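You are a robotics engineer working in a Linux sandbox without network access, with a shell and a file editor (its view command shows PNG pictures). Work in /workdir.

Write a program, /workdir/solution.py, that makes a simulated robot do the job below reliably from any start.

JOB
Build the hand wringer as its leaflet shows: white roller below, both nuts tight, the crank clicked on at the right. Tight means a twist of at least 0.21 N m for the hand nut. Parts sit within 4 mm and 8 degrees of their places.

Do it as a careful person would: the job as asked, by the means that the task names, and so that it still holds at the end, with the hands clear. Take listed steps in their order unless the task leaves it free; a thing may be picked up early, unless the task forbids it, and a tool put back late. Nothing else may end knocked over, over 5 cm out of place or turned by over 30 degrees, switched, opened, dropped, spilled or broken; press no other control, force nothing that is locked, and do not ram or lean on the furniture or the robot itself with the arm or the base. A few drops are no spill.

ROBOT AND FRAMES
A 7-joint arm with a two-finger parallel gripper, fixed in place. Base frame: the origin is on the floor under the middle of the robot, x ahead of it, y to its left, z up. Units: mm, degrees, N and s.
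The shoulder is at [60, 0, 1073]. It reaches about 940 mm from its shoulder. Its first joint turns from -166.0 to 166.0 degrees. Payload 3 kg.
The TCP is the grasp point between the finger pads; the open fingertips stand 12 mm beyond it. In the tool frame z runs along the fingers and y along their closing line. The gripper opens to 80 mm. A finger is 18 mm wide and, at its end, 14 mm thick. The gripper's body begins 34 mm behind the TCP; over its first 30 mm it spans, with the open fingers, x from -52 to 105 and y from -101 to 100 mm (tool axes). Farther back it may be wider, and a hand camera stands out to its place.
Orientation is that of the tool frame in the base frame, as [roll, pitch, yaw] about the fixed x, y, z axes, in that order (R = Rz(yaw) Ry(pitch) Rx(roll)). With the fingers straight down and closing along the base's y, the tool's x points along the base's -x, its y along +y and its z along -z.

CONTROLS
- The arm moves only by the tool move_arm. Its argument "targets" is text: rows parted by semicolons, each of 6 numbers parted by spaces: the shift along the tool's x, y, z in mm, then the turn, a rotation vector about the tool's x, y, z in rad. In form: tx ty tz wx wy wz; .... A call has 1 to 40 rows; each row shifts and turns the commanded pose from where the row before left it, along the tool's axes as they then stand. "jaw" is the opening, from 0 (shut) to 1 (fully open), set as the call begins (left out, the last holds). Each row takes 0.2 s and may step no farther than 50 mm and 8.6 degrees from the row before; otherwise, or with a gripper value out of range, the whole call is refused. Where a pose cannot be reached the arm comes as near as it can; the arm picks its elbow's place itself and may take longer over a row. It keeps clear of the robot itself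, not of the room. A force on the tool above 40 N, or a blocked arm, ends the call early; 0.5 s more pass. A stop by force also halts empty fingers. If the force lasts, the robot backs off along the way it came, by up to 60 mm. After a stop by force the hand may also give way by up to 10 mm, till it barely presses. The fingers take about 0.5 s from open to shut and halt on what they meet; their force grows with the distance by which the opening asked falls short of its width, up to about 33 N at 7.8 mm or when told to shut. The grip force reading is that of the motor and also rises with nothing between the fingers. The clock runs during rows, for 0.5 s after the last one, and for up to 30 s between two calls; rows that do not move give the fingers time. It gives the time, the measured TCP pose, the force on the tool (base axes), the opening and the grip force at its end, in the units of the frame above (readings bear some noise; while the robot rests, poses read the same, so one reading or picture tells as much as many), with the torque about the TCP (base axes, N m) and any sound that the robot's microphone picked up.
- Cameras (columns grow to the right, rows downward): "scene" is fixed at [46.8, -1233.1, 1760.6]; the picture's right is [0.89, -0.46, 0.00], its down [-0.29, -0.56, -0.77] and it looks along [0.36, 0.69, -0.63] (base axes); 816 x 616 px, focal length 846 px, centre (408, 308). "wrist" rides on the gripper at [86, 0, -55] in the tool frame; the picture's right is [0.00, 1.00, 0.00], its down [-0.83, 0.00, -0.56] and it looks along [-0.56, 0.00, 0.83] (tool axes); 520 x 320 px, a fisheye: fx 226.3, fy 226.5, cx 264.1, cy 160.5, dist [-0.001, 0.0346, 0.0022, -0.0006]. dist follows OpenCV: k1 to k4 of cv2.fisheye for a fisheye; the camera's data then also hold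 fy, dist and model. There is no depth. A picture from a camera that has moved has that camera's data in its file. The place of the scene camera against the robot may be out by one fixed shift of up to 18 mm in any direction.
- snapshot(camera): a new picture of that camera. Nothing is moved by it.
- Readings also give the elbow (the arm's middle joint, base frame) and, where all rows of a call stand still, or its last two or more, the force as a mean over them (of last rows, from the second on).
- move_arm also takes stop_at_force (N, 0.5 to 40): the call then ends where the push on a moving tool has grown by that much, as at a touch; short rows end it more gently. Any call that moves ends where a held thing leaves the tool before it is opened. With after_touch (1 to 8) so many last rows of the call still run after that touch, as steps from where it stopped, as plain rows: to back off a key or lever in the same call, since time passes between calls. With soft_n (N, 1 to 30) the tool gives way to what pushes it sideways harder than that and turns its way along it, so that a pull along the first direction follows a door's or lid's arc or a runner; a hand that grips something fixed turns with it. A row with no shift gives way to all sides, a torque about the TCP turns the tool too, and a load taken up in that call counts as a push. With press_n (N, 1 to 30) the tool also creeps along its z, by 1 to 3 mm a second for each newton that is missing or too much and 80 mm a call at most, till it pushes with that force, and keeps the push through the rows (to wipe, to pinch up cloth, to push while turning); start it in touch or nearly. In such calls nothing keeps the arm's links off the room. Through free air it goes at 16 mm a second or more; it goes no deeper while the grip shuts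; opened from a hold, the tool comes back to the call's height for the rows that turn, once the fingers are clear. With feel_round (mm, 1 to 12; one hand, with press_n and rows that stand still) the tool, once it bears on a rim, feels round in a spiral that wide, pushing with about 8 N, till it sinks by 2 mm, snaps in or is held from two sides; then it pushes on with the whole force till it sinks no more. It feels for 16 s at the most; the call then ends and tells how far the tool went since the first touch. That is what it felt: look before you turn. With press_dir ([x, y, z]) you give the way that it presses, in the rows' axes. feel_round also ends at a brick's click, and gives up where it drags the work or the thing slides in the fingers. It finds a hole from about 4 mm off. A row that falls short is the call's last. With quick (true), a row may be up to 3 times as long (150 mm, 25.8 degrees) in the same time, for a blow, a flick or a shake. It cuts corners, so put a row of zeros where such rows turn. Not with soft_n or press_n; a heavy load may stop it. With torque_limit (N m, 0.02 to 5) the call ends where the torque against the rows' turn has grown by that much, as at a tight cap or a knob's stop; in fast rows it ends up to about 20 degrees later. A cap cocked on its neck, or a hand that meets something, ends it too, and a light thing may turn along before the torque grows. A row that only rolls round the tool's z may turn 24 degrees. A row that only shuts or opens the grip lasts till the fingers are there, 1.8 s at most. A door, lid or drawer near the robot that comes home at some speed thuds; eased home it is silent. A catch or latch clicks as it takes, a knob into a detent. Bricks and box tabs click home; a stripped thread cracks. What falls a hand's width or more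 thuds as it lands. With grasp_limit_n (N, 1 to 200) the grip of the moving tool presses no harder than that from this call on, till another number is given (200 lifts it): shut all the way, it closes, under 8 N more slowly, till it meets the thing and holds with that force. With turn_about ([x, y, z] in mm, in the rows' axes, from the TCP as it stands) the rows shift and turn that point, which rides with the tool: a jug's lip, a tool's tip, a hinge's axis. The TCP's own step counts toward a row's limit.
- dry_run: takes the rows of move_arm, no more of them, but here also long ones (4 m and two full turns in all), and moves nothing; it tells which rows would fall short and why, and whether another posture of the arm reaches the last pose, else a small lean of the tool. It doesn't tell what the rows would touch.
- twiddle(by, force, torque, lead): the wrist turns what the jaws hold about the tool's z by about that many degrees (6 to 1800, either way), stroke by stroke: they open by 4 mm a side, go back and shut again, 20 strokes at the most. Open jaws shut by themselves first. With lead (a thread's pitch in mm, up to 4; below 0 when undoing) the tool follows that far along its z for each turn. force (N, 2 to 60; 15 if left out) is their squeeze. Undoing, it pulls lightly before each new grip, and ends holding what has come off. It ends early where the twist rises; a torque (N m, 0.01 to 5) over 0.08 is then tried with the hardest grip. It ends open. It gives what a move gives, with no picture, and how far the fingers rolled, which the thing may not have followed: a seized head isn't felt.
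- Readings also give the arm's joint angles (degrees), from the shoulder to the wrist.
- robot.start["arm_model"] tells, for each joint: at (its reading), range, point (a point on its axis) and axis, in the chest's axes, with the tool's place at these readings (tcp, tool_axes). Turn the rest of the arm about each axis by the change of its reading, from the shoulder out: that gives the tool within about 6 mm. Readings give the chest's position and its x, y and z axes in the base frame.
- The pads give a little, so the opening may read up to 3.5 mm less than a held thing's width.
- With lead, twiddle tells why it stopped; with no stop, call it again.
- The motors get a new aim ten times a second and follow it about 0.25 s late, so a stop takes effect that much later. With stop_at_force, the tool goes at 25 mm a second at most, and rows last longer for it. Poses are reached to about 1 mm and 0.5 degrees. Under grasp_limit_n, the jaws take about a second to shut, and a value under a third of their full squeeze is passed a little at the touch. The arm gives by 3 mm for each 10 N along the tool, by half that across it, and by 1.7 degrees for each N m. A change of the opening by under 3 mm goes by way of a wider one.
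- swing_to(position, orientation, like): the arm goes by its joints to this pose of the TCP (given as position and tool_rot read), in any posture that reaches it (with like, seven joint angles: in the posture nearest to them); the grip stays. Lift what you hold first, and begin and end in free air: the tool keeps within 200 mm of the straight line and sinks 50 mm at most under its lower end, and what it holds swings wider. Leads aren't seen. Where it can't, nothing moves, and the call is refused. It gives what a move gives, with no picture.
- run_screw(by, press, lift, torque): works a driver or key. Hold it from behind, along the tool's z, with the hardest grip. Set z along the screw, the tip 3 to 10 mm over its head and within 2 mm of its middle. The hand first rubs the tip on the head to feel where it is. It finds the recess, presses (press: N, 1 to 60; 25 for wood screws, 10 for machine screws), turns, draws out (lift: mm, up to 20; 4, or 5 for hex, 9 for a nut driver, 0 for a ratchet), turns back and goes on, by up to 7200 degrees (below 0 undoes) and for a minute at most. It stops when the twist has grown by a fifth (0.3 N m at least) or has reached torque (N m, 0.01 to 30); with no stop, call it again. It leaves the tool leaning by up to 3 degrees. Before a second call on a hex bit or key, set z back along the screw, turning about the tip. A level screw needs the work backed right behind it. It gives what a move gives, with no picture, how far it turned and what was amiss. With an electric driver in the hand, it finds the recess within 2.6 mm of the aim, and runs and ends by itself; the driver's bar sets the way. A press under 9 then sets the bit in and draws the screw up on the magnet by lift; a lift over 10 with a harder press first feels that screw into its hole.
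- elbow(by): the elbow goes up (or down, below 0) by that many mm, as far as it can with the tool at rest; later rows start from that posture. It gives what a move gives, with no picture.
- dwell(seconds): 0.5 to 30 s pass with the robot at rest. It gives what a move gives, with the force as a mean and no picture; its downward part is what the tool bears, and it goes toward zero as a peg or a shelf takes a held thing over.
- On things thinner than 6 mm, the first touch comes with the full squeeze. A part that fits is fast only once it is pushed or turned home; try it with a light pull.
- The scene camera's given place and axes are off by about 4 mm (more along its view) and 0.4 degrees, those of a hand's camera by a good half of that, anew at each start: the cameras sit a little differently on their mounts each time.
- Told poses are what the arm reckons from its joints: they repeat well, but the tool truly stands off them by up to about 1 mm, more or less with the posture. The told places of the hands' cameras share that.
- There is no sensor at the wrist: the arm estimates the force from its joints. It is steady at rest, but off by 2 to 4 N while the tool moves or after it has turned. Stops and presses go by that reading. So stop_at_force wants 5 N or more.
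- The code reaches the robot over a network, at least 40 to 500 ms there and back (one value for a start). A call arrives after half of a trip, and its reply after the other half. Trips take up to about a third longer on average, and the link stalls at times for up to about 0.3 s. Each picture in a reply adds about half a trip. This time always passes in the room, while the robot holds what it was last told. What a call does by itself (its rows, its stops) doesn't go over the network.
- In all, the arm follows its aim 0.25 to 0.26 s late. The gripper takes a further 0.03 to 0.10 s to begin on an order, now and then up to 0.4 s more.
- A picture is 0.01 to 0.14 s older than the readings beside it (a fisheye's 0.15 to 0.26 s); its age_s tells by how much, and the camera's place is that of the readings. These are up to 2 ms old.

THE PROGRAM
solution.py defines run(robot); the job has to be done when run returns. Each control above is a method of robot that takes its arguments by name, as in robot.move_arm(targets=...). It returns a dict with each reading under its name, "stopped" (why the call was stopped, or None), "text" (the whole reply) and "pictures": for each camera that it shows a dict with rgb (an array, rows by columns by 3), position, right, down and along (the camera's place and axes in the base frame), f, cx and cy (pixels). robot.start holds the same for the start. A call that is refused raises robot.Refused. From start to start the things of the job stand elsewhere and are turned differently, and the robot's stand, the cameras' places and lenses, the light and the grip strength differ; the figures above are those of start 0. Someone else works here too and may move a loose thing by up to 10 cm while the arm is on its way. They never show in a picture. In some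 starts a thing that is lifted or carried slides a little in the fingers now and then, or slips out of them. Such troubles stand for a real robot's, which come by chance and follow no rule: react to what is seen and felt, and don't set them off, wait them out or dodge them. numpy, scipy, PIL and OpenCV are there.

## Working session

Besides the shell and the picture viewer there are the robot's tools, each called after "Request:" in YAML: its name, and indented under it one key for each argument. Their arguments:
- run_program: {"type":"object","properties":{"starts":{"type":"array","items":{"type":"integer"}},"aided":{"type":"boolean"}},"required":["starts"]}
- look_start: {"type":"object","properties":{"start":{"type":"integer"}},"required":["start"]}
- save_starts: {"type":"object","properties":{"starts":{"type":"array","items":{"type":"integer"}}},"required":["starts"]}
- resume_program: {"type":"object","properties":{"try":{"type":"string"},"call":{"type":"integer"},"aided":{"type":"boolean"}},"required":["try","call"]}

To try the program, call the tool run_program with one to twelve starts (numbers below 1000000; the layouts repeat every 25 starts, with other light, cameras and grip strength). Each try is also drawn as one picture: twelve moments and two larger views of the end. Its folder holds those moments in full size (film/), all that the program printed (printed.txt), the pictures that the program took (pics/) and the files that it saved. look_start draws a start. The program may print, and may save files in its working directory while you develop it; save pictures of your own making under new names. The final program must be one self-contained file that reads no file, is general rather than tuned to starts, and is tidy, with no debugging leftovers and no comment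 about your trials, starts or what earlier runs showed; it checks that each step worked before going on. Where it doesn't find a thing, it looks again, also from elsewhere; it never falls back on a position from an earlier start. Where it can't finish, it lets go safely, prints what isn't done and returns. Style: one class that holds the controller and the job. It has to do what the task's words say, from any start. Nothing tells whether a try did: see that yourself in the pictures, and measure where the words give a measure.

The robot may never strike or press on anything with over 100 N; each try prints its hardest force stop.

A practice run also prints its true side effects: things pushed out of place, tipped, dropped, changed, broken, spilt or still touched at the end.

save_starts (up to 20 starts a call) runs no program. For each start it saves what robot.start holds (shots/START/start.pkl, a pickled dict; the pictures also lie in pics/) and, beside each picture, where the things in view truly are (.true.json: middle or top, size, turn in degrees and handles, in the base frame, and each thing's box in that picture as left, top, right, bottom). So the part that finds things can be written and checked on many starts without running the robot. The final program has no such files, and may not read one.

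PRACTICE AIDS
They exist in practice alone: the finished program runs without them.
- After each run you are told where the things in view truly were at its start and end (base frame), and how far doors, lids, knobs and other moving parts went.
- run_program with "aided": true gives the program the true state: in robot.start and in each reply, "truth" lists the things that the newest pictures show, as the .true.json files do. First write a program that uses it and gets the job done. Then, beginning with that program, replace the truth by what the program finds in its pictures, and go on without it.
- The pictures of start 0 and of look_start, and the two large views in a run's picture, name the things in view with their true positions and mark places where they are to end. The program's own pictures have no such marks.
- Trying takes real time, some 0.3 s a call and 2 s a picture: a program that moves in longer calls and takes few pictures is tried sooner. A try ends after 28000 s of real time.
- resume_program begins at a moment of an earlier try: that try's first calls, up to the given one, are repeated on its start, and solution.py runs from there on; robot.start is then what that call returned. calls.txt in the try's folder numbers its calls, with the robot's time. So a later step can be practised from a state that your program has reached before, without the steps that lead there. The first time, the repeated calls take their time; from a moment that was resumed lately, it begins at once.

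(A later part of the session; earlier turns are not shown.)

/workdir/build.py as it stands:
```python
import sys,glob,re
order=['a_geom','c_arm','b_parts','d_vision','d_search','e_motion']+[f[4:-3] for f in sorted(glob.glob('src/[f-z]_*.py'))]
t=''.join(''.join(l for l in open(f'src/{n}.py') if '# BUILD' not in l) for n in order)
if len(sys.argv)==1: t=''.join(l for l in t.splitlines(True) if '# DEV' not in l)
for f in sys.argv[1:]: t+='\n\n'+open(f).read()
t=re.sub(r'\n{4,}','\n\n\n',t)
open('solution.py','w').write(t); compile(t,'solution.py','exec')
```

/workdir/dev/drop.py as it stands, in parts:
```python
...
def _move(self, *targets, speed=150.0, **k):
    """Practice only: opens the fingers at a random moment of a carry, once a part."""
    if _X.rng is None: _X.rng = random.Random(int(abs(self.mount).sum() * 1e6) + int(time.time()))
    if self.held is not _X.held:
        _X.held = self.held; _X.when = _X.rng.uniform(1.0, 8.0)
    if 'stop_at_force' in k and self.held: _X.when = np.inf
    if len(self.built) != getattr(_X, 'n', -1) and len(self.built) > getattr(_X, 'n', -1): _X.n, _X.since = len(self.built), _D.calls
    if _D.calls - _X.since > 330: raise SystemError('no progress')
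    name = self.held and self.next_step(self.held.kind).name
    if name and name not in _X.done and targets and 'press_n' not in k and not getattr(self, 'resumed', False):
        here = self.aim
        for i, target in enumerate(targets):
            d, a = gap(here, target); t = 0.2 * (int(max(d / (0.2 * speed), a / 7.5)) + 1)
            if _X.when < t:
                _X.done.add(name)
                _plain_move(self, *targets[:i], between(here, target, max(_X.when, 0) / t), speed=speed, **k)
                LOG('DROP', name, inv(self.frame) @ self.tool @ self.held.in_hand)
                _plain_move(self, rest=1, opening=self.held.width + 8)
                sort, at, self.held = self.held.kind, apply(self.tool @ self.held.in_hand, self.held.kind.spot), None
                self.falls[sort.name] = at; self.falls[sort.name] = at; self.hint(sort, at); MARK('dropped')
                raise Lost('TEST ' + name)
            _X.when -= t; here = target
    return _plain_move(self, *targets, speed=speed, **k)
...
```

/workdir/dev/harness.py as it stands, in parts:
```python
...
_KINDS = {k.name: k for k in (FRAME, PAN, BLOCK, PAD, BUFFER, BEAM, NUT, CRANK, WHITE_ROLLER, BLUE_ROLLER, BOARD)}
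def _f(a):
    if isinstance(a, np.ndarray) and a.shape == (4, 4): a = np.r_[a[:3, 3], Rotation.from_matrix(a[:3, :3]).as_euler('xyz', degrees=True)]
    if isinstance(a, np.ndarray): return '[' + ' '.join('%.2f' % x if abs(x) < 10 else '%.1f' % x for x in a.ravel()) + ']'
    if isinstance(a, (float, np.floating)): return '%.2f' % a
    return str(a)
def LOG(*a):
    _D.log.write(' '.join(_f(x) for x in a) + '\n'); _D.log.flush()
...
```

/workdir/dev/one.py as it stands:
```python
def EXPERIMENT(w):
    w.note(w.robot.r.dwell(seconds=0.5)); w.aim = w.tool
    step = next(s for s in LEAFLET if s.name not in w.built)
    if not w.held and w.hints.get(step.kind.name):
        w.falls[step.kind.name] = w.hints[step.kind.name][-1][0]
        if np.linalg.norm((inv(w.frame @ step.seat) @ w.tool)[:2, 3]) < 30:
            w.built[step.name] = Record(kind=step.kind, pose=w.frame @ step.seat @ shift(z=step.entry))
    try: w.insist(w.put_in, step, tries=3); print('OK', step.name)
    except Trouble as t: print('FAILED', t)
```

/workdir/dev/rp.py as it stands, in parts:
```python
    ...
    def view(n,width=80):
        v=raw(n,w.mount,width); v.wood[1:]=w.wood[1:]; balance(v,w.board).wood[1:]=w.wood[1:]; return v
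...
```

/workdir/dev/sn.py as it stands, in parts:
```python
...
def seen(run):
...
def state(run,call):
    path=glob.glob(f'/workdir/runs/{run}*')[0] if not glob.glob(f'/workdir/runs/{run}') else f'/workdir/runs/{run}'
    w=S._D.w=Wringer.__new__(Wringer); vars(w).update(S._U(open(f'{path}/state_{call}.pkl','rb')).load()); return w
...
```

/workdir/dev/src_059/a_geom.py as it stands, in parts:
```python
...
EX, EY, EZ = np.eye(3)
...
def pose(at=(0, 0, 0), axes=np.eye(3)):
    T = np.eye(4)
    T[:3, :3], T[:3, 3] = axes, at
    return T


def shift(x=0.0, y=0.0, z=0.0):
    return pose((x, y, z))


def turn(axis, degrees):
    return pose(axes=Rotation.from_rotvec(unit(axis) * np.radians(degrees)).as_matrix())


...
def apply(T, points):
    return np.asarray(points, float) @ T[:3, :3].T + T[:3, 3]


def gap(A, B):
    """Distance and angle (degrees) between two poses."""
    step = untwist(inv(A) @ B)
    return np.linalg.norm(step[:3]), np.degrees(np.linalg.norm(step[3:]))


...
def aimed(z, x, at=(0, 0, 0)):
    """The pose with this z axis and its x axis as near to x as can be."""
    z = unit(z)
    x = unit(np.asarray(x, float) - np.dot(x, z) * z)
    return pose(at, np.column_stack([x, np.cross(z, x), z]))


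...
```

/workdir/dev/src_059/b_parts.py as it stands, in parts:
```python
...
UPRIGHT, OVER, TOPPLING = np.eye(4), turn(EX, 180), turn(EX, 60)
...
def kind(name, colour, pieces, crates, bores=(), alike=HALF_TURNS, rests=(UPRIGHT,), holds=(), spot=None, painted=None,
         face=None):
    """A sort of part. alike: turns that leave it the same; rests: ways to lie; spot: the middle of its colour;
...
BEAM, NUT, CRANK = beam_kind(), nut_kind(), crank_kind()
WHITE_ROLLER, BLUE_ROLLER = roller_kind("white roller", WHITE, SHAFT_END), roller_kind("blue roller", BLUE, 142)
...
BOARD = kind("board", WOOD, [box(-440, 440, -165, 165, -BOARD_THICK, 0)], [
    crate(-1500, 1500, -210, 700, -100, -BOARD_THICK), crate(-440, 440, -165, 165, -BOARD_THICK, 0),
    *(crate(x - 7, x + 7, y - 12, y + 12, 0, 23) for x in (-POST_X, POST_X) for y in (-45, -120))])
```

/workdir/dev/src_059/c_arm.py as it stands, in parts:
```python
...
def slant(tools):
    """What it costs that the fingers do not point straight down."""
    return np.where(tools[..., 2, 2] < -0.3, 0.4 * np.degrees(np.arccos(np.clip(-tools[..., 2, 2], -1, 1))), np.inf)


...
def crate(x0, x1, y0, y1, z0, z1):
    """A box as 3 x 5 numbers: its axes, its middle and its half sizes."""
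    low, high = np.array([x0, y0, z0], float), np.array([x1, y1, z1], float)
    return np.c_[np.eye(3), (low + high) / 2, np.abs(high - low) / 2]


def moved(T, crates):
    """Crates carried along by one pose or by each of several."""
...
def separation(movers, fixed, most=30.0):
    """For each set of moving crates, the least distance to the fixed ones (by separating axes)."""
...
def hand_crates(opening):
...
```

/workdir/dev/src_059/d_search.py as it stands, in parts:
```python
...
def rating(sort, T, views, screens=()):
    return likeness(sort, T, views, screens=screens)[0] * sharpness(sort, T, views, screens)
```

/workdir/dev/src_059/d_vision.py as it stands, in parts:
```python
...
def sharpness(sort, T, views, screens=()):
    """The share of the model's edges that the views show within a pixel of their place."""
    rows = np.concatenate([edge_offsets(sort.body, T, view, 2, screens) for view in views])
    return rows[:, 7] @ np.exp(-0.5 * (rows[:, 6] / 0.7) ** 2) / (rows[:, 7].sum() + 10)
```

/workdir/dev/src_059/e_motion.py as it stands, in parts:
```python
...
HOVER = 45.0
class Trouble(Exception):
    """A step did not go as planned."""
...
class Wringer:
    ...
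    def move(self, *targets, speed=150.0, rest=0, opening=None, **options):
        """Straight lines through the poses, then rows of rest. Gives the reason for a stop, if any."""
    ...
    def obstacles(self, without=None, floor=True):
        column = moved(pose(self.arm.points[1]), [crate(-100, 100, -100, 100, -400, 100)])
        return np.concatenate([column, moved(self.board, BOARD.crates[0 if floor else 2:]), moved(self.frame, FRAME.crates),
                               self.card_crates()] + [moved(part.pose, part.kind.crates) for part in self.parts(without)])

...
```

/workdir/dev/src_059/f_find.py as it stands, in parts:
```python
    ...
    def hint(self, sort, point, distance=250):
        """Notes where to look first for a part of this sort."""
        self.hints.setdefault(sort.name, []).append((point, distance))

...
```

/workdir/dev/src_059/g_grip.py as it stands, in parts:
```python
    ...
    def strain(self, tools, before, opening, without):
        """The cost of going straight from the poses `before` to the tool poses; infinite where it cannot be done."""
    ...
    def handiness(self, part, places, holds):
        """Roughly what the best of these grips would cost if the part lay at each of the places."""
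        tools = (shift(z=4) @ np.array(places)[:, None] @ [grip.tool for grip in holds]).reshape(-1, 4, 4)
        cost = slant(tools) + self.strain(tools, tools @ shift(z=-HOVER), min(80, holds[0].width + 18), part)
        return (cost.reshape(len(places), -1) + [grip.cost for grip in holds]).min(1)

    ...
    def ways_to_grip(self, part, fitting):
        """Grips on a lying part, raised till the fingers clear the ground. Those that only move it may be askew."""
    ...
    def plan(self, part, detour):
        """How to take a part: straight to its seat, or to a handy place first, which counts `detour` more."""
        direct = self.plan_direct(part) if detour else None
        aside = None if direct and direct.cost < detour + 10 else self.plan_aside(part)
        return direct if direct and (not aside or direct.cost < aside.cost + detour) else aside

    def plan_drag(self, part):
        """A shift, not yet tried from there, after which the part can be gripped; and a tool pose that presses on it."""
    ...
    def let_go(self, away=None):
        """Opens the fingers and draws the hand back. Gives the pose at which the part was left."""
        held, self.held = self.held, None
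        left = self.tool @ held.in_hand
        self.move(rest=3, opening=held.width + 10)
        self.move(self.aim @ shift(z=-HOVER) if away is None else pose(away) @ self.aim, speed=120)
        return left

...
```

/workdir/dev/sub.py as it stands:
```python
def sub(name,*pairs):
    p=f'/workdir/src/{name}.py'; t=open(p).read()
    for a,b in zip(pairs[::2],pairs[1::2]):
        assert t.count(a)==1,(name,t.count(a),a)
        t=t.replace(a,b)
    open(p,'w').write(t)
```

```bash
cd /workdir && grep -n "def rating" -A14 src/d_search.py; cd dev && export OMP_NUM_THREADS=1 OPENBLAS_NUM_THREADS=1 && cat > ask6.py <<'E'
from ask import *
ANY=((-9,9),)*3
def job(run):
    try: D=seen(run)
    except Exception: return []
    out=[]
    for n,(what,k,T,idx) in enumerate(D.seen):
        if what=='gone':
            s=S._KINDS[k]; v=D.view(idx[-1]); a=Record(**{**vars(s),'colour':ANY}); b=Record(**{**vars(s),'colour':((-9,9),*s.colour[1:])})
            print(run,n,k,S._f(apply(inv(D.board),T[:3,3])),'%.2f any %.2f glare %.2f sharp %.2f'%(rating(s,T,[v]),rating(a,T,[v]),rating(b,T,[v]),sharpness(s,T,[v])),flush=True)
if __name__=='__main__':
    runs=[p.split('/')[-1] for p in sorted(glob.glob('/workdir/runs/059_*')+glob.glob('/workdir/runs/054_*'))]
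    with Pool(2) as p: p.map(job,runs,1)
E
python ask6.py | sort -k12 | awk '{print}' | sort -t' ' -k1,1 -k2,2n | head -80
```

```text
332:def rating(sort, T, views, screens=()):
333-    return likeness(sort, T, views, screens=screens)[0] * sharpness(sort, T, views, screens)
054_start504 140 hand nut [253.0 48.2 -0.64] 0.03 any 0.06 glare 0.03 sharp 0.52
054_start504 142 hand nut [321.3 86.4 -0.19] 0.10 any 0.12 glare 0.10 sharp 0.45
054_start504 172 crank [223.3 150.3 10.8] 0.01 any 0.02 glare 0.01 sharp 0.38
054_start504 175 crank [191.4 54.5 10.7] 0.02 any 0.06 glare 0.02 sharp 0.50
054_start510 141 hand nut [131.1 -226.2 2.47] 0.00 any 0.00 glare 0.00 sharp 0.41
054_start510 143 hand nut [148.6 -188.4 4.66] 0.06 any 0.06 glare 0.06 sharp 0.49
054_start510 145 hand nut [-47.5 -199.5 2.50] 0.02 any 0.05 glare 0.05 sharp 0.48
054_start510 147 hand nut [-104.9 -229.0 2.59] 0.01 any 0.02 glare 0.02 sharp 0.46
054_start510 151 hand nut [165.0 -218.2 2.43] 0.00 any 0.01 glare 0.01 sharp 0.35
054_start510 153 hand nut [211.5 -188.6 6.60] 0.05 any 0.05 glare 0.05 sharp 0.46
054_start510 155 hand nut [-1.11 -199.7 2.40] 0.01 any 0.04 glare 0.04 sharp 0.37
054_start510 157 hand nut [-60.7 -227.3 2.56] 0.00 any 0.00 glare 0.00 sharp 0.42
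054_start510 160 hand nut [-260.9 185.6 10.5] 0.05 any 0.11 glare 0.11 sharp 0.49
054_start510 163 hand nut [-149.9 184.9 10.6] 0.04 any 0.06 glare 0.06 sharp 0.44
054_start510 166 hand nut [-134.3 184.1 10.5] 0.02 any 0.06 glare 0.06 sharp 0.51
054_start510 171 hand nut [267.3 -29.6 -0.24] 0.06 any 0.08 glare 0.06 sharp 0.56
054_start510 173 hand nut [140.9 -221.0 2.49] 0.00 any 0.01 glare 0.01 sharp 0.40
054_start510 175 hand nut [176.1 -187.4 4.45] 0.06 any 0.07 glare 0.06 sharp 0.50
054_start510 177 hand nut [-30.2 -199.0 2.48] 0.02 any 0.06 glare 0.06 sharp 0.44
054_start510 180 hand nut [-195.4 185.7 10.7] 0.05 any 0.08 glare 0.08 sharp 0.44
054_start510 184 hand nut [147.8 -229.1 2.43] 0.00 any 0.00 glare 0.00 sharp 0.43
054_start510 186 hand nut [-95.0 -211.2 2.53] 0.01 any 0.01 glare 0.01 sharp 0.42
054_start510 188 hand nut [-78.6 -240.2 2.53] 0.00 any 0.01 glare 0.01 sharp 0.47
054_start510 191 hand nut [72.9 184.4 7.58] 0.04 any 0.05 glare 0.04 sharp 0.49
054_start510 195 hand nut [164.9 -217.7 2.39] 0.00 any 0.01 glare 0.01 sharp 0.37
054_start510 197 hand nut [-32.3 -202.6 2.47] 0.01 any 0.04 glare 0.04 sharp 0.49
054_start510 201 hand nut [-70.6 -208.2 2.47] 0.00 any 0.01 glare 0.01 sharp 0.42
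054_start510 205 hand nut [-42.5 -224.9 2.56] 0.00 any 0.01 glare 0.01 sharp 0.49
054_start510 209 hand nut [-276.4 -228.6 2.62] 0.00 any 0.01 glare 0.01 sharp 0.46
054_start510 211 hand nut [-318.4 -237.7 2.56] 0.01 any 0.03 glare 0.03 sharp 0.48
054_start510 213 hand nut [-333.2 -212.7 2.60] 0.01 any 0.02 glare 0.02 sharp 0.45
054_start510 218 hand nut [266.7 -29.5 -0.06] 0.05 any 0.07 glare 0.05 sharp 0.46
054_start510 221 hand nut [266.7 -29.7 0.08] 0.03 any 0.04 glare 0.03 sharp 0.42
054_start510 224 hand nut [-151.4 184.4 10.6] 0.04 any 0.06 glare 0.06 sharp 0.46
054_start510 228 hand nut [-120.9 183.6 10.5] 0.02 any 0.06 glare 0.06 sharp 0.48
054_start510 231 hand nut [128.9 186.7 10.5] 0.01 any 0.03 glare 0.03 sharp 0.42
054_start510 233 hand nut [87.8 180.6 2.41] 0.06 any 0.06 glare 0.06 sharp 0.42
054_start510 237 hand nut [-131.2 184.1 10.5] 0.02 any 0.06 glare 0.06 sharp 0.52
054_start510 242 hand nut [-268.0 185.3 10.5] 0.05 any 0.10 glare 0.10 sharp 0.47
054_start510 250 hand nut [-46.0 -229.6 2.46] 0.00 any 0.01 glare 0.01 sharp 0.52
054_start510 254 hand nut [164.6 -82.6 14.5] 0.00 any 0.00 glare 0.00 sharp 0.27
054_start510 258 hand nut [263.4 -32.8 14.5] 0.09 any 0.09 glare 0.09 sharp 0.47
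054_start510 260 hand nut [111.5 -229.0 2.46] 0.00 any 0.01 glare 0.01 sharp 0.37
054_start510 262 hand nut [35.0 -188.6 6.72] 0.03 any 0.11 glare 0.11 sharp 0.44
054_start510 264 hand nut [-101.9 -207.5 2.37] 0.01 any 0.01 glare 0.01 sharp 0.43
054_start510 268 hand nut [43.6 -202.4 2.35] 0.00 any 0.00 glare 0.00 sharp 0.43
054_start510 270 hand nut [86.5 -187.3 7.15] 0.04 any 0.12 glare 0.12 sharp 0.48
054_start510 272 hand nut [-75.7 -235.3 2.42] 0.00 any 0.01 glare 0.01 sharp 0.39
054_start510 275 hand nut [-189.4 186.3 9.49] 0.05 any 0.07 glare 0.07 sharp 0.46
054_start518 21 bearing block [-273.8 -78.0 -0.35] 0.11 any 0.11 glare 0.11 sharp 0.49
054_start520 21 white roller [0.23 -46.6 19.2] 0.10 any 0.21 glare 0.15 sharp 0.67
054_start523 182 crank [157.0 167.9 10.7] 0.07 any 0.25 glare 0.07 sharp 0.68
059_start526 84 pressure pad [-134.1 -11.7 16.3] 0.08 any 0.22 glare 0.22 sharp 0.64
059_start526 87 pressure pad [-134.3 -11.3 16.5] 0.08 any 0.22 glare 0.22 sharp 0.64
059_start526 90 pressure pad [-134.0 -11.5 16.4] 0.08 any 0.22 glare 0.22 sharp 0.64
059_start526 99 pressure pad [-134.4 -11.3 16.4] 0.08 any 0.23 glare 0.23 sharp 0.65
059_start526 101 pressure pad [-263.0 -178.6 0.48] 0.00 any 0.01 glare 0.01 sharp 0.48
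059_start526 109 pressure pad [-83.2 205.1 5.06] 0.00 any 0.01 glare 0.01 sharp 0.37
059_start528 18 bearing block [-240.6 -37.1 -0.31] 0.11 any 0.12 glare 0.11 sharp 0.58
059_start528 20 bearing block [-246.6 33.3 -0.42] 0.01 any 0.03 glare 0.01 sharp 0.42
059_start528 22 pressure pad [-305.9 -66.1 0.28] 0.01 any 0.02 glare 0.01 sharp 0.52
059_start528 69 bearing block [-216.6 -24.2 -0.26] 0.00 any 0.00 glare 0.00 sharp 0.45
059_start531 27 bearing block [-282.4 -0.14 -0.24] 0.11 any 0.11 glare 0.11 sharp 0.62
059_start531 96 pressure pad [-295.9 -124.8 0.14] 0.00 any 0.00 glare 0.00 sharp 0.41
059_start531 122 hand nut [246.6 51.7 -0.48] 0.01 any 0.01 glare 0.01 sharp 0.40
059_start531 136 hand nut [278.1 120.1 0.20] 0.00 any 0.01 glare 0.00 sharp 0.40
059_start534 163 hand nut [163.0 -237.1 2.31] 0.00 any 0.01 glare 0.01 sharp 0.21
059_start534 166 hand nut [330.1 -203.5 2.50] 0.00 any 0.01 glare 0.01 sharp 0.37
059_start534 168 hand nut [399.5 -188.2 6.79] 0.02 any 0.06 glare 0.06 sharp 0.48
059_start534 171 hand nut [329.3 -206.5 2.31] 0.00 any 0.00 glare 0.00 sharp 0.36
059_start538 20 bearing block [-303.9 44.8 -1.01] 0.08 any 0.08 glare 0.08 sharp 0.49
059_start538 119 hand nut [145.1 -2.01 0.11] 0.01 any 0.02 glare 0.01 sharp 0.42
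059_start541 47 bearing block [119.0 -20.3 17.5] 0.05 any 0.05 glare 0.05 sharp 0.58
059_start541 49 bearing block [94.7 -14.6 12.3] 0.03 any 0.04 glare 0.03 sharp 0.50
059_start546 127 hand nut [233.2 121.8 0.04] 0.00 any 0.01 glare 0.00 sharp 0.42
059_start546 156 crank [220.2 44.8 -0.26] 0.04 any 0.11 glare 0.04 sharp 0.63
```

```bash
cd /workdir && ./lh 059_start534 'DROP|TROUBLE|MARK|#|plan|drag|collect|truth hand' 150 | awk '/DROP left hand nut/{p=1} p' | grep -v "frame frame\|built\|collect.* 0 \[\]" | head -90; grep -n "force" runs/059_start534/log.txt | grep -i "stopped" | grep -v touch | cut -c1-330 | head
```

```text
DROP left hand nut [-16.0 -68.3 219.7 0.05 0.02 57.6]
== MARK dropped call 818 cpu 240
TROUBLE TEST left hand nut
collect hand nut 1 []
collect hand nut 1 [0.00 0.26 0.00 0.00 0.00 0.00 0.16]
 #150 found hand nut [-17.2 -217.4 17.2 180.0 0.00 -3.35] score 0.26 pics [157]
 #151 kept hand nut [-15.7 -217.0 16.6 180.0 0.01 -6.15] score 0.37 pics [159, 160]
plan 150.79 grip [-0.00 0.00 0.86 -0.00 -30.0 -30.0] skew [0.00 0.00 0.00] open 50 direct False change 1.68 2.80
 #152 held hand nut [-11.2 -214.5 59.9 -179.6 -1.15 -6.41] score 0.41 pics [161]
 #153 held hand nut [-317.9 -164.0 57.1 -111.3 -58.3 -41.0] score 0.24 pics [162]
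collect hand nut 1 [0.18]
collect hand nut 1 [0.20 0.18]
collect hand nut 1 [0.06]
collect hand nut 1 [0.15 0.13 0.25 0.00]
 #154 found hand nut [167.3 -315.0 2.49 90.0 -0.01 138.0] score 0.25 pics [166]
 #155 kept hand nut [295.8 54.6 -0.11 -0.00 0.00 -3.87] score 0.34 pics [167, 168]
plan 0.06 grip [-0.00 0.00 14.0 180.0 0.00 -0.00] skew [0.00 0.00 0.00] open 50 direct True change 1.21 1.63
 #156 held hand nut [295.8 54.9 44.2 -0.03 -1.16 -3.81] score 0.33 pics [169]
 #157 held hand nut [-124.9 -20.1 199.2 -0.19 0.13 -0.06] score 0.36 pics [170]
== MARK lined call 897 cpu 269
  truth hand nut [-124.3 -19.0 188.1] 0 -46.00 [922.0, 939.0]
  truth hand nut [-125.1 -20.0 184.1] 0 -16.00 [919.0, 936.0]
  truth hand nut [-125.4 -20.4 180.1] 0 14.00 [915.0, 932.0]
== MARK right hand nut call 969 cpu 271
 #163 gone hand nut [167.5 -315.6 2.49 90.0 -0.01 138.0] score 0.00 pics [174]
collect hand nut 1 [0.13 0.09 0.02]
collect hand nut 1 [0.13]
collect hand nut 1 [0.13 0.02 0.02]
collect hand nut 1 [0.10 0.09 0.02 0.16]
collect hand nut 1 [0.10]
collect hand nut 1 [0.08 0.20]
collect hand nut 1 []
collect hand nut 1 [0.13 0.16]
collect crank 1 [0.39 0.10]
 #164 found crank [215.9 -106.2 -0.11 0.00 -0.01 -28.7] score 0.39 pics [182, 183]
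collect hand nut 1 [0.00 0.00 0.08 0.22 0.08 0.06 0.08 0.08 0.10 0.30 0.09 0.23 0.04 0.21 0.06 0.06 0.05]
 #165 found hand nut [333.7 -282.2 2.68 90.0 0.00 82.0] score 0.30 pics [182, 183]
 #166 gone hand nut [334.1 -279.6 2.70 90.0 0.01 83.1] score 0.00 pics [188]
collect hand nut 1 [0.21 0.05]
 #167 found hand nut [403.8 -264.1 7.02 64.9 -0.20 -179.0] score 0.21 pics [188]
 #168 gone hand nut [403.2 -263.4 6.99 64.9 -0.15 -179.2] score 0.02 pics [189]
collect hand nut 1 [0.13 0.02 0.03]
collect hand nut 1 []
collect hand nut 1 [0.12 0.05 0.08 0.05 0.11 0.03 0.00]
collect hand nut 1 [0.07 0.05 0.05 0.05 0.07 0.03 0.17]
collect hand nut 1 []
collect hand nut 1 [0.16 0.07 0.15]
collect crank 1 [0.40 0.10]
 #169 found crank [215.9 -106.1 -0.10 0.02 -0.01 -28.8] score 0.40 pics [195, 196]
collect hand nut 1 [0.00 0.00 0.08 0.22 0.08 0.06 0.06 0.09 0.08 0.11 0.27 0.10 0.04 0.14 0.05 0.05 0.05]
 #170 found hand nut [333.5 -283.3 2.51 90.0 -0.00 82.3] score 0.27 pics [195, 196]
 #171 gone hand nut [333.3 -282.7 2.51 90.0 -0.00 81.9] score 0.00 pics [201]
collect hand nut 1 [0.20 0.05]
collect hand nut 1 []
collect hand nut 1 [0.05 0.02 0.02 0.13]
collect hand nut 1 [0.07 0.10 0.05 0.02 0.02 0.12]
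collect hand nut 1 []
collect hand nut 1 [0.08 0.10 0.19]
collect hand nut 1 [0.06]
collect hand nut 1 [0.06 0.19]
collect crank 1 [0.39 0.10]
 #172 found crank [215.5 -106.2 -0.01 0.01 -0.01 -28.7] score 0.39 pics [209, 210]
collect hand nut 1 [0.00 0.00 0.07 0.23 0.08 0.06 0.08 0.06 0.04 0.07 0.27 0.10 0.15 0.20 0.04 0.06 0.06]
 #173 found hand nut [-318.2 -171.3 14.8 90.0 0.00 119.2] score 0.23 pics [212, 213]
 #174 kept hand nut [-318.9 -170.0 15.3 90.0 0.00 120.3] score 0.20 pics [215, 216]
plan 45.27 grip [0.00 1.57 14.0 -180.0 -60.0 -90.0] skew [0.00 0.00 0.00] open 50 direct False change 1.82 1.12
 #175 held hand nut [-314.6 -166.6 58.8 90.1 -0.13 120.2] score 0.26 pics [217]
 #176 held hand nut [-318.1 -165.2 41.5 10.1 0.02 120.9] score 0.27 pics [218]
collect hand nut 1 [0.38]
 #177 found hand nut [-317.2 -165.4 0.34 0.00 -0.01 15.6] score 0.38 pics [219]
 #178 kept hand nut [-316.7 -165.5 0.01 -0.00 -0.01 13.2] score 0.32 pics [220, 221]
plan 0.13 grip [0.00 -0.00 14.0 180.0 0.00 0.00] skew [0.00 0.00 0.00] open 50 direct True change 0.60 2.44
 #179 held hand nut [-316.9 -164.7 44.2 -0.24 -0.98 13.0] score 0.34 pics [222]
DROP right hand nut [124.3 -59.8 219.3 -0.22 0.11 -0.04]
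== MARK dropped call 1174 cpu 422
TROUBLE TEST right hand nut
collect hand nut 1 []
collect hand nut 1 [0.23 0.00 0.00 0.10 0.20]
 #180 found hand nut [189.1 -86.6 14.7 90.0 -0.01 2.90] score 0.23 pics [224, 223]
 #181 kept hand nut [188.3 -86.5 14.8 90.0 -0.01 4.59] score 0.32 pics [225, 226]
plan None
 #182 kept hand nut [188.0 -86.5 15.2 90.0 -0.02 4.53] score 0.29 pics [225, 226, 227]
plan 194.65 grip [-2.57 8.95 8.01 90.0 -90.0 0.00] skew [16.0 0.00 0.00] open 50 direct False change 0.48 0.06
 #183 held hand nut [185.2 -85.9 60.1 89.3 -0.02 4.34] score 0.21 pics [228]
 #184 held hand nut [319.6 3.47 54.6 89.7 -0.13 0.66] score 0.18 pics [229]
collect hand nut 1 [0.23]
 #185 found hand nut [317.9 4.43 14.6 90.0 -0.00 -0.15] score 0.23 pics [230]
275:   c198 t433 move_ stop_at_force=7 [38.0 0.06 32.7] F [-0.85 -0.43 1.30] w 55.90 {'stopped': "stopped in row 4: the force on the tool changed by as much as was asked; the commanded pose now lies on the row's line, as far along as the tool got", 'stopped in row 4': "the force on the tool changed by as much as was asked; the c
292:   c208 t469 move_ stop_at_force=7 [37.6 0.12 34.6] F [0.43 -0.99 0.60] w 55.90 {'stopped': "stopped in row 4: the force on the tool changed by as much as was asked; the commanded pose now lies on the row's line, as far along as the tool got", 'stopped in row 4': "the force on the tool changed by as much as was asked; the co
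351:   c251 t557 move_ stop_at_force=7 [-19.8 0.03 36.2] F [0.57 -0.28 -0.70] w 55.60 {'stopped': "stopped in row 4: the force on the tool changed by as much as was asked; the commanded pose now lies on the row's line, as far along as the tool got", 'stops so far': '2, the hardest at 40 N', 'stopped in row 4': "the force on the 
810:   c555 t1101 move_ stop_at_force=7 [-311.3 -137.0 15.2] F [-0.70 -1.42 1.90] w 35.10 {'stopped': "stopped in row 8: the force on the tool changed by as much as was asked; the commanded pose now lies on the row's line, as far along as the tool got", 'stops so far': '2, the hardest at 40 N', 'stopped in row 8': "the force on 
950:   c651 t1263 move_ stop_at_force=7 [125.0 -1.27 166.0] F [-0.07 -4.74 0.39] w 24.00 {'stopped': "stopped in row 6: the force on the tool changed by as much as was asked; the commanded pose now lies on the row's line, as far along as the tool got", 'stops so far': '2, the hardest at 40 N', 'stopped in row 6': "the force on t
1082:   c734 t1424 move_ stop_at_force=7 [123.4 -3.96 165.0] F [-0.22 0.92 1.00] w 21.10 {'stopped': "stopped in row 7: the force on the tool changed by as much as was asked; the commanded pose now lies on the row's line, as far along as the tool got", 'stops so far': '2, the hardest at 40 N', 'stopped in row 7': "the force on t
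1255:   c856 t1645 move_ stop_at_force=7 [-316.4 -162.7 19.0] F [-0.57 0.28 1.60] w 31.90 {'stopped': "stopped in row 8: the force on the tool changed by as much as was asked; the commanded pose now lies on the row's line, as far along as the tool got", 'stops so far': '2, the hardest at 40 N', 'stopped in row 8': "the force on 
1310:   c898 t1727 move_ stop_at_force=7 [-123.8 -20.1 200.8] F [0.98 1.56 1.20] w 32.10 {'stopped': "stopped in row 5: the force on the tool changed by as much as was asked; the commanded pose now lies on the row's line, as far along as the tool got", 'stops so far': '2, the hardest at 40 N', 'stopped in row 5': "the force on t
```

```bash
cd /workdir && sed -n '150,352p' runs/059_start534/log.txt | grep -v "swing\|  slide\|last view\|^   c[0-9]* t[0-9]* move_  .*w [0-9.]* *$" | sed "s/the force on the tool changed by as much as was asked.*/touch/; s/'stops so far.*//" | cut -c1-190 | grep -v "move_  .*{$" | head -90
```

```text
   face [0.13 0.03]
collect drain pan 1 [0.18 0.20 0.25]
 #21 found drain pan [-258.9 7.71 20.7 -155.9 0.24 -119.3] score 0.25 pics [24, 25]
   c111 t263 move_ jaw=0.93 [-256.0 19.9 140.7] F [0.14 0.56 1.70] w 74.00 {'mean force': [0.27, -0.44, 1.67]} 
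   POSTURE from [-4.80 38.7 -2.10 88.6 9.80 62.5 33.2] wanted [-5.78 53.3 -1.05 67.7 0.32 75.1 -38.5] got [-11.2 53.7 7.30 67.5 -6.50 75.4 -35.4] 0.47 0.11 None
   POSTURE from [-5.78 53.3 -1.05 67.7 0.32 75.1 -38.5] wanted [-6.76 67.8 0.00 46.9 -9.15 87.7 -110.3] got [-12.7 69.0 13.2 45.6 -20.9 89.6 -106.6] 0.44 0.12 None
 #22 kept drain pan [-259.1 7.39 17.7 -151.2 -0.74 -119.5] score 0.24 pics [26, 27]
 #23 fresh drain pan [-253.9 2.20 17.4 180.0 -0.08 -119.3] score 0.33 pics [26, 27]
   face [0.30 0.00]
plan 128.79 grip [-80.0 0.00 -2.90 0.00 -0.00 180.0] skew [0.00 0.00 0.00] open 74 direct False change 9.27 24.08
turn over drain pan inf
   c116 t277 move_ jaw=0.93 [-236.7 86.8 64.7] F [-0.99 0.14 0.50] w 74.00 {'mean force': [0.93, 0.57, 0.54]} 
 #24 kept drain pan [-253.9 2.27 17.4 180.0 -0.17 -119.3] score 0.43 pics [26, 27, 28]
   face [0.29 0.00 0.01]
plan 64.84 grip [0.00 -0.00 1.71 0.00 20.0 180.0] skew [0.00 0.00 0.00] open 74 direct False change 0.10 0.10
turn over drain pan inf
   c121 t286 move_ stop_at_force=10 [-254.2 2.05 15.8] F [1.48 1.34 0.40] w 74.00  
   c122 t287 move_ jaw=0.00 [-254.2 1.91 15.9] F [1.56 0.57 0.40] w 55.90 g 39.90 {'mean force': [-0.28, -1.96, 0.37]} 
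lift [17.8 17.6 17.4 17.4] [30.0 -6.62 -6.69 2.66 -2.08 26.9 27.3 20.2 25.5]
 #25 held drain pan [-255.2 -0.33 60.5 179.9 -0.15 -119.3] score 0.38 pics [29]
 #26 held drain pan [-278.7 -4.36 76.5 -180.0 9.92 -90.2] score 0.30 pics [30]
   c130 t298 move_ stop_at_force=7 [-278.4 -4.55 33.6] F [-0.07 0.64 -0.10] w 55.90  
   c131 t299 move_ jaw=0.82 [-278.7 -4.83 33.4] F [0.21 0.64 0.90] w 65.90 {'mean force': [0.41, -0.64, 0.93]} 
   c133 t302 move_ jaw=1.00 [-278.7 -27.5 72.5] F [-1.06 0.21 0.50] w 79.90 {'mean force': [1.09, 0.35, 0.48]} 
   POSTURE from [-0.20 34.2 -0.20 112.3 -62.0 23.2 -79.5] wanted [2.01 29.3 0.00 109.4 -27.8 35.9 -96.1] got [-8.10 29.9 10.9 108.8 -35.4 38.2 -91.3] 0.65 0.22 None
   face [0.01 0.01]
collect drain pan 1 [0.24 0.02 0.28]
 #27 found drain pan [-281.2 2.29 14.8 -179.0 3.60 90.3] score 0.28 pics [31, 32]
   c144 t327 move_ jaw=0.93 [-295.4 1.26 134.4] F [-0.35 1.62 1.20] w 73.70 {'mean force': [1.34, -0.88, 1.13]} 
 #28 kept drain pan [-281.0 -1.86 14.6 176.1 -1.73 89.7] score 0.45 pics [33, 34]
   face [0.01 0.01]
plan 66.63 grip [-0.26 0.00 -2.02 0.00 20.0 180.0] skew [0.00 0.00 0.00] open 74 direct False change 4.34 7.28
turn over drain pan 2.95
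   c148 t334 move_ jaw=1.00 [-280.7 20.2 57.6] F [2.26 0.71 -1.30] w 79.90 {'mean force': [-1.06, -2.02, -1.25]} 
   POSTURE from [-6.29 52.9 -1.23 71.0 16.3 75.3 30.6] wanted [-6.06 50.4 -0.61 76.5 8.19 62.7 -55.0] got [-14.1 50.8 10.5 76.8 -1.60 62.2 -50.1] 0.54 0.13 None
   POSTURE from [-6.06 50.4 -0.61 76.5 8.19 62.7 -55.0] wanted [-5.83 47.9 -0.00 82.0 0.04 50.1 -140.6] got [-16.1 49.0 13.3 81.5 -13.0 51.2 -134.0] 0.40 0.37 None
== MARK turning call 155 cpu 126
   c156 t350 move_ stop_at_force=10 [-280.4 71.0 15.6] F [-0.50 1.20 -0.20] w 79.90  
   c157 t354 move_ grasp_limit_n=2.50 jaw=0.00 [-280.4 71.0 15.6] F [-0.92 1.34 -0.20] w 56.20 g 5.30 {'mean force': [1.6, -0.45, -0.21]} 
   c167 t376 move_  [-282.3 -101.8 25.0] F [-0.78 0.92 3.10] w 53.70 {'stopped': 'stopped in row 4: the held thing left the tool; the commanded pose is now the measured one', 'stopped in row
   c168 t378 move_ grasp_limit_n=200 jaw=1.00 [-282.6 -102.2 25.1] F [-1.13 0.28 1.30] w 79.90 {'mean force': [1.22, 0.56, 2.12]} 
   face [0.86 0.94]
collect drain pan 1 [0.28 0.08 0.09 0.02 0.32]
 #29 found drain pan [-284.6 -24.6 15.2 4.48 10.9 89.6] score 0.32 pics [36, 35]
   c179 t401 move_ jaw=0.93 [-298.3 -23.2 153.0] F [0.07 -0.21 -0.30] w 74.00 {'mean force': [-0.24, 0.03, -0.56]} 
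 #30 kept drain pan [-284.2 -24.7 16.9 1.42 8.77 89.0] score 0.33 pics [37, 38]
   face [0.63 0.86]
plan 66.89 grip [40.0 -0.00 17.0 180.0 -10.00 180.0] skew [0.00 0.00 0.00] open 74 direct True change 3.29 3.67
   c183 t410 move_ stop_at_force=10 [-283.1 17.3 27.6] F [-0.14 0.00 -0.50] w 74.00  
   c184 t412 move_ jaw=0.00 [-283.1 17.2 27.3] F [0.21 -0.07 -0.80] w 55.90 g 40.00 {'mean force': [-0.09, 0.12, -0.68]} 
lift [-5.05 5.11 20.7 24.5] [25.1 18.6 13.2 13.4 20.3 21.1 15.7 25.3 27.8]
 #31 held drain pan [-284.2 -22.0 61.6 1.18 13.3 88.9] score 0.24 pics [39]
   POSTURE from [-5.34 21.2 -1.58 95.5 13.5 73.5 53.6] wanted [-6.32 4.23 0.22 121.3 12.3 60.7 71.2] got [2.40 4.30 -8.60 121.3 13.2 60.7 70.5] 0.49 0.24 None
   POSTURE from [-6.32 4.23 0.22 121.3 12.3 60.7 71.2] wanted [-25.2 -18.5 -2.17 148.1 6.01 49.0 103.8] got [-12.3 -18.9 -15.0 147.7 0.60 49.3 107.9] 0.87 0.32 None
 #32 held drain pan [1.03 -1.33 35.0 -0.03 -1.39 0.37] score 0.35 pics [40]
 #33 frame frame [0.07 1.03 -0.03 0.00 -0.00 -0.02] score 0.35 L507 pics [40]
== MARK lined call 197 cpu 137
   c198 t433 move_ stop_at_force=7 [38.0 0.06 32.7] F [-0.85 -0.43 1.30] w 55.90 {'stopped': "stopped in row 4: touch
offset [-0.34 0.08 5.84]
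   c199 t440 move_ press_n=8 feel_round=3 press_dir=[-0.113, -0.001, 0.994] [36.1 -0.58 32.4] F [-0.50 0.78 0.10] w 55.90 {'stopped': 'stopped in row 10: it sank and bears again, or is held 
offset [-2.24 -0.56 5.54]
   c200 t457 move_ press_n=8 feel_round=3 press_dir=[-0.122, -0.003, 0.993] [36.8 -1.85 32.5] F [-5.87 3.45 6.91] w 55.90 {'mean force': [0.55, -0.51, 6.74], 'the tool went since the first t
offset [-1.54 -1.83 5.63]
offset [-1.54 -1.83 5.63]
 #34 held drain pan [-0.28 -0.68 32.0 -0.18 0.00 -0.05] score 0.34 pics [41]
 #35 frame frame [0.10 -0.31 0.00 -0.00 -0.00 -0.05] score 0.32 L502 pics [41]
== MARK lined call 207 cpu 137
   c208 t469 move_ stop_at_force=7 [37.6 0.12 34.6] F [0.43 -0.99 0.60] w 55.90 {'stopped': "stopped in row 4: touch
offset [-0.61 0.16 8.71]
   c209 t474 move_ press_n=8 feel_round=6 press_dir=[-0.134, 0.0, 0.991] [36.7 -1.30 32.2] F [0.78 1.06 0.50] w 55.90 {'stopped': 'stopped in row 10: the force on the tool passed its limit a
offset [-1.46 -1.25 6.31]
   c210 t484 move_ press_n=8 feel_round=6 press_dir=[-0.11, -0.001, 0.994] [36.8 -1.79 32.4] F [-0.29 1.56 -0.60] w 55.90 {'stopped': 'stopped in row 10: the force on the tool passed its lim
offset [-1.38 -1.75 6.51]
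offset [-1.38 -1.75 6.51]
TROUBLE the drain pan does not go in
 #36 held drain pan [-284.2 -26.2 54.1 1.42 7.14 89.5] score 0.32 pics [42]
   c221 t502 move_ stop_at_force=7 [-283.4 14.3 28.2] F [-0.14 -1.28 2.00] w 55.90 {
   c222 t504 move_ jaw=0.82 [-283.6 14.2 26.2] F [0.07 -1.06 -0.10] w 65.90 {'mean force': [-0.69, 0.74, 0.04], 
   c224 t506 move_ jaw=1.00 [-281.7 27.8 69.1] F [1.06 0.35 0.30] w 79.90 {'mean force': [-0.57, -1.11, 0.32], 
   POSTURE from [-3.40 45.1 0.10 77.3 8.00 73.8 23.2] wanted [2.86 35.7 0.00 94.5 -12.0 56.9 -49.9] got [-4.40 36.3 8.70 94.0 -18.1 58.1 -46.7] 0.35 0.31 None
   face [0.91 0.71]
collect drain pan 1 [0.26 0.06 0.05 0.02 0.01 0.34]
 #37 found drain pan [-284.5 -24.9 20.8 -1.27 11.6 88.5] score 0.34 pics [44, 43]
   c234 t527 move_ jaw=0.93 [-298.0 -27.5 158.8] F [-1.55 -0.71 -1.40] w 73.70 {'mean force': [0.57, 1.64, -1.45], 
   POSTURE from [2.30 34.7 0.90 93.1 -12.3 59.6 -50.2] wanted [-3.77 46.4 0.00 85.1 8.20 58.2 37.8] got [4.00 47.0 -9.80 84.7 16.5 59.5 33.4] 0.25 0.13 None
 #38 kept drain pan [-284.6 -25.0 20.6 -0.79 11.4 88.7] score 0.36 pics [45, 46]
   face [0.65 0.83]
plan 32.13 grip [20.0 -0.00 17.0 180.0 0.00 180.0] skew [0.00 0.00 0.00] open 74 direct True change 0.22 0.52
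   c238 t537 move_ stop_at_force=10 [-284.6 -2.17 33.4] F [0.00 -0.00 1.50] w 73.70 {
   c239 t539 move_ jaw=0.00 [-284.6 -2.03 33.5] F [0.42 -0.14 1.80] w 55.60 g 39.70 {'mean force': [-0.38, 0.01, 1.59], 
```

```bash
cd /workdir && cat > /tmp/e1.py <<'E'
import sys; sys.path.insert(0,'/workdir/dev')
from sub import sub
sub('c_arm','crate(-58, 58, -130, 80, -330, 57)','crate(-64, 64, -133, 85, -330, 62)')
sub('g_grip','''            if lift < 9 and bearing > 0.22:
''','''            failures = sum(max(gap(option.tool, failed)) < 15 for failed in self.failed_grips)
            if lift < 9 and bearing > 0.22 and failures < 2:
''','''                option.cost += lift + 100 * max(0, 0.5 - bearing) + slant(option.tool)
                option.cost += 40 * sum(max(gap(option.tool, failed)) < 15 for failed in self.failed_grips)
''','''                option.cost += lift + 100 * max(0, 0.5 - bearing) + slant(option.tool) + 40 * failures
''','''        if self.move(target, stop_at_force=10, speed=50) and gap(self.tool, target)[0] > 3:
            self.move(self.tool @ shift(z=-HOVER))
            raise Trouble(f"the fingers met something on their way to the {part.kind.name}")
''','''        stopped = self.move(target, stop_at_force=10, speed=50)
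        if stopped and gap(self.tool, target)[0] > 3:
            self.move(self.tool @ shift(z=-HOVER))
            raise (Upset if "block" in stopped else Trouble)(f"the hand met something on its way to the {part.kind.name}")
''','''leans += [(turn(axis, a), abs(a)) for''','''leans += [(turn(axis, a), a * a / (5 if sort is NUT else 15)) for''',
'''        shifts = [turn(EZ, a)[:3, 0] * length for a in range(0, 360, 20) for length in (25, 45, 70, 100, 140)]
''','''        lengths = (25, 45, 70, 100, 140) + (180, 220) * bool(sort.long)
        shifts = [turn(EZ, a)[:3, 0] * length for a in range(0, 360, 20) for length in lengths]
''','''        cost[(room.min(0) < min(room[0, 0] - 0.5, 8)) | (apply(inv(self.board), ends[:, :3, 3])[:, 1] < -150)] = np.inf
''','''        cost += 6 * np.maximum(0, min(room[0, 0] - 0.5, 8) - room.min(0))
        cost[(room.min(0) < min(room[0, 0], 0) - 3) | (apply(inv(self.board), ends[:, :3, 3])[:, 1] < -150)] = np.inf
''','''                         for share in np.linspace(0, 1, 6)])''','''                         for share in np.linspace(0, 1, 8)])''',
'''        self.hint(sort, self.let_go()[:3, 3], 170)
''','''        self.last_left[sort.name] = apply(self.let_go(), sort.spot)
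        self.hint(sort, self.last_left[sort.name], 170)
''')
sub('f_find','''        LOG("collect", sort.name''','''        for part in found:
            spot = apply(part.pose, sort.spot)
            if np.linalg.norm(spot - self.last_left.get(sort.name, np.inf)) < 25 and not sort.long:
                part.score *= 1.3
            if apply(inv(self.board), spot)[1] < -185:
                part.score *= 0.75
        LOG("collect", sort.name''','''        return part.score > 0.15 and rating(part.kind, part.pose, views[-1:], screens) > 0.12
''','''        in_glare = Record(**{**vars(part.kind), "colour": ((-9, 9), *part.kind.colour[1:])})
        return part.score > 0.15 and any(rating(sort, part.pose, views[-1:], screens) > least
                                         for sort, least in ((part.kind, 0.12), (in_glare, 0.17)))
''')
E
python /tmp/e1.py && sed -i 's/self\.falls/self.last_left/g' src/*.py dev/drop.py && grep -n "falls" src/*.py dev/harness.py dev/one.py; python build.py dev/harness.py && cd dev && export OMP_NUM_THREADS=1 OPENBLAS_NUM_THREADS=1 && cat > ask7.py <<'E'
from ask import *
def E(v): return pose(v[:3],Rotation.from_euler('xyz',v[3:],degrees=True).as_matrix())
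def go(run,call,sort,v):
    w=state(run,call); w.held=None; w.drags=[]; w.last_left={}
    w.loose=[p for p in w.loose if p.kind is not sort]
    for k in [k for k,p in w.built.items() if not hasattr(p,'score')]: del w.built[k]
    part=Record(kind=sort,pose=w.frame@E(v),tipped=True,score=.4); 
    print(run,[(p.kind.name,apply(inv(w.frame),p.pose[:3,3]).round().tolist()) for p in w.loose]); w.loose.append(part)
    t=time.time();p=w.plan(part,45); print(' plan',p and (p.cost,S._f(p.hold),S._f(inv(w.frame)@p.tool),p.opening,S._f(inv(w.frame)@p.end)),time.time()-t)
    t=time.time();p=w.plan_drag(part); print(' drag',p and (p[0]@w.frame[:3,:3],S._f(inv(w.frame)@p[1])),time.time()-t)
go('059_start528',380,BLUE_ROLLER,[-13.9,-104.3,18.5,0.01,0.06,176.3])
go('059_start528',380,BLUE_ROLLER,[-1.4,-96.3,18.5,0.01,0.06,176.3])
go('059_start536',762,BEAM,[24.6,-88.6,21.0,-162.9,0.00,-0.10])
go('059_start546',830,NUT,[340.4,-153.8,16.9,-180.0,-0.03,-120.8])
go('059_start546',830,NUT,[274.5,36.4,17.0,180.0,0.01,16.1])
E
python ask7.py
```

```text
dev/harness.py:55:            w = _D.w = Wringer.__new__(Wringer); w.card = None; w.hints = {}; w.mirages = []; w.failed_grips = []; w.drags = []; w.falls = {}; w.falls = {}; vars(w).update(_U(open(path, 'rb')).load()); w.robot = robot; w.resumed = True; w.clicked = False
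dev/one.py:5:        w.falls[step.kind.name] = w.hints[step.kind.name][-1][0]
059_start528 [('buffer', [-207.0, -215.0, -0.0]), ('buffer', [-355.0, -180.0, 0.0]), ('crank', [240.0, -57.0, -0.0]), ('pressure pad', [-486.0, -101.0, -12.0]), ('hand nut', [215.0, -0.0, 0.0]), ('hand nut', [374.0, 52.0, -0.0]), ('top beam', [478.0, -87.0, -13.0]), ('pressure pad', [-292.0, -169.0, -0.0])]
 plan None 0.6199109554290771
 drag (array([-23.49,   8.55,  -0.  ]), '[-13.9 -104.3 49.0 -180.0 -0.02 -90.1]') 2.960677146911621
059_start528 [('buffer', [-207.0, -215.0, -0.0]), ('buffer', [-355.0, -180.0, 0.0]), ('crank', [240.0, -57.0, -0.0]), ('pressure pad', [-486.0, -101.0, -12.0]), ('hand nut', [215.0, -0.0, 0.0]), ('hand nut', [374.0, 52.0, -0.0]), ('top beam', [478.0, -87.0, -13.0]), ('pressure pad', [-292.0, -169.0, -0.0])]
 plan None 0.5130212306976318
 drag (array([-25.,  -0.,  -0.]), '[-1.41 -96.3 49.0 -180.0 -0.02 -90.1]') 3.0120532512664795
059_start536 [('crank', [248.0, -73.0, -0.0]), ('hand nut', [311.0, 54.0, -0.0]), ('hand nut', [322.0, -3.0, 0.0])]
 plan None 0.6670539379119873
 drag (array([-220.  ,   -0.1 ,    0.01]), '[24.6 -86.5 33.3 180.0 -0.01 -90.0]') 3.0937321186065674
059_start546 [('crank', [221.0, -41.0, -0.0])]
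 plan (np.float64(161.94594615800955), '[0.00 -0.00 0.81 -0.00 -30.0 -30.0]', '[340.4 -153.8 16.1 180.0 30.0 -90.8]', 50, '[321.1 -162.9 17.1 -109.4 -58.5 106.8]') 4.1683807373046875
 drag (array([-23.51,   8.51,  -0.  ]), '[340.4 -153.8 28.9 180.0 -0.00 45.1]') 0.3698389530181885
059_start546 [('crank', [221.0, -41.0, -0.0])]
 plan (np.float64(113.61326124611044), '[-0.00 -0.00 2.47 -0.00 10.0 -120.0]', '[274.5 36.4 14.5 -180.0 -10.0 136.1]', 50, '[281.1 -163.0 16.9 180.0 0.01 30.1]') 7.242769241333008
 drag (array([ 50.16, -86.51,   0.02]), '[270.7 39.0 30.7 -180.0 -15.0 145.1]') 0.42848944664001465
```

```bash
cd /workdir && sed -i 's/w.falls = {}; w.falls = {};/w.last_left = {};/' dev/harness.py && sed -i 's/w\.falls/w.last_left/' dev/one.py && python build.py dev/harness.py && cd dev && export OMP_NUM_THREADS=1 OPENBLAS_NUM_THREADS=1 && cat > ask8.py <<'E'
from ask import *
def E(v): return pose(v[:3],Rotation.from_euler('xyz',v[3:],degrees=True).as_matrix())
def mk(run,call,sort,v):
    w=state(run,call); w.held=None; w.drags=[]; w.last_left={}; w.failed_grips=[]
    w.loose=[p for p in w.loose if p.kind is not sort]
    for k in [k for k,p in w.built.items() if not hasattr(p,'score')]: del w.built[k]
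    part=Record(kind=sort,pose=w.frame@E(v),tipped=True,score=.4); w.loose.append(part); return w,part
if __name__=='__main__':
    w,part=mk('059_start528',380,BLUE_ROLLER,[-1.4,-96.3,18.5,0.01,0.06,176.3])
    print(S._f(inv(w.frame)@w.board))
    fixed=w.obstacles(part,floor=False)
    for x in (0,-25,-70,-140,-180,-220,25,70,140,180):
        T=w.frame@shift(x)@inv(w.frame)@part.pose
        holds = sorted((g for g in part.kind.grips if (T @ g.tool)[2, 2] < -0.99), key=lambda g: g.cost)[:6]
        print(x,separation(moved([T],part.kind.crates),fixed), w.handiness(part,[T],holds))
    w,part=mk('059_start546',830,NUT,[340.4,-153.8,16.9,-180.0,-0.03,-120.8])
    O=w.ways_to_grip(part,False); tools=np.array([o.tool for o in O]); st=w.strain(tools,tools@shift(z=-HOVER),50,part)
    import collections; R=collections.defaultdict(list)
    for o,s in zip(O,st):
        if o.skew is UPRIGHT: R[round(np.degrees(np.arcsin(o.tool[2,0])))].append((round(float(o.cost+s),1),round(o.hold[2,3],1)))
    for k in sorted(R): print(k,min(R[k]))
    for a in range(-70,71,10):
        T=w.frame@shift(320,-160,14.5)@aimed(-EZ,EX)@turn(EY,a); print(a,round(np.degrees(np.arcsin(T[2,0]))),separation(moved([T],hand_crates(42)),moved(w.board,BOARD.crates[:2])))
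E
python ask8.py
```

```text
[-1.24 -84.2 -0.07 -0.01 -0.00 0.01]
0 [4.57] [inf]
-25 [4.57] [inf]
-70 [3.95] [inf]
-140 [-0.57] [inf]
-180 [-3.15] [20.02]
-220 [-5.73] [0.02]
25 [-5.87] [inf]
70 [-3.19] [inf]
140 [1.33] [inf]
180 [3.91] [24.9]
-60 (inf, np.float64(1.9))
-50 (inf, np.float64(1.1))
-40 (inf, np.float64(0.7))
-30 (19.2, np.float64(0.8))
-20 (14.6, np.float64(1.3))
-10 (9.7, np.float64(2.3))
0 (4.3, np.float64(3.7))
10 (9.7, np.float64(2.3))
20 (14.6, np.float64(1.3))
30 (19.2, np.float64(0.8))
40 (23.3, np.float64(0.7))
50 (26.9, np.float64(1.1))
60 (inf, np.float64(1.9))
-70 -70 [-61.97]
-60 -60 [-46.52]
-50 -50 [-28.86]
-40 -40 [-20.66]
-30 -30 [-1.06]
-20 -20 [0.25]
-10 -10 [1.22]
0 0 [2.6]
10 10 [1.22]
20 20 [0.25]
30 30 [-0.29]
40 40 [-0.38]
50 50 [-0.01]
60 60 [-9.3]
70 70 [-20.15]
```

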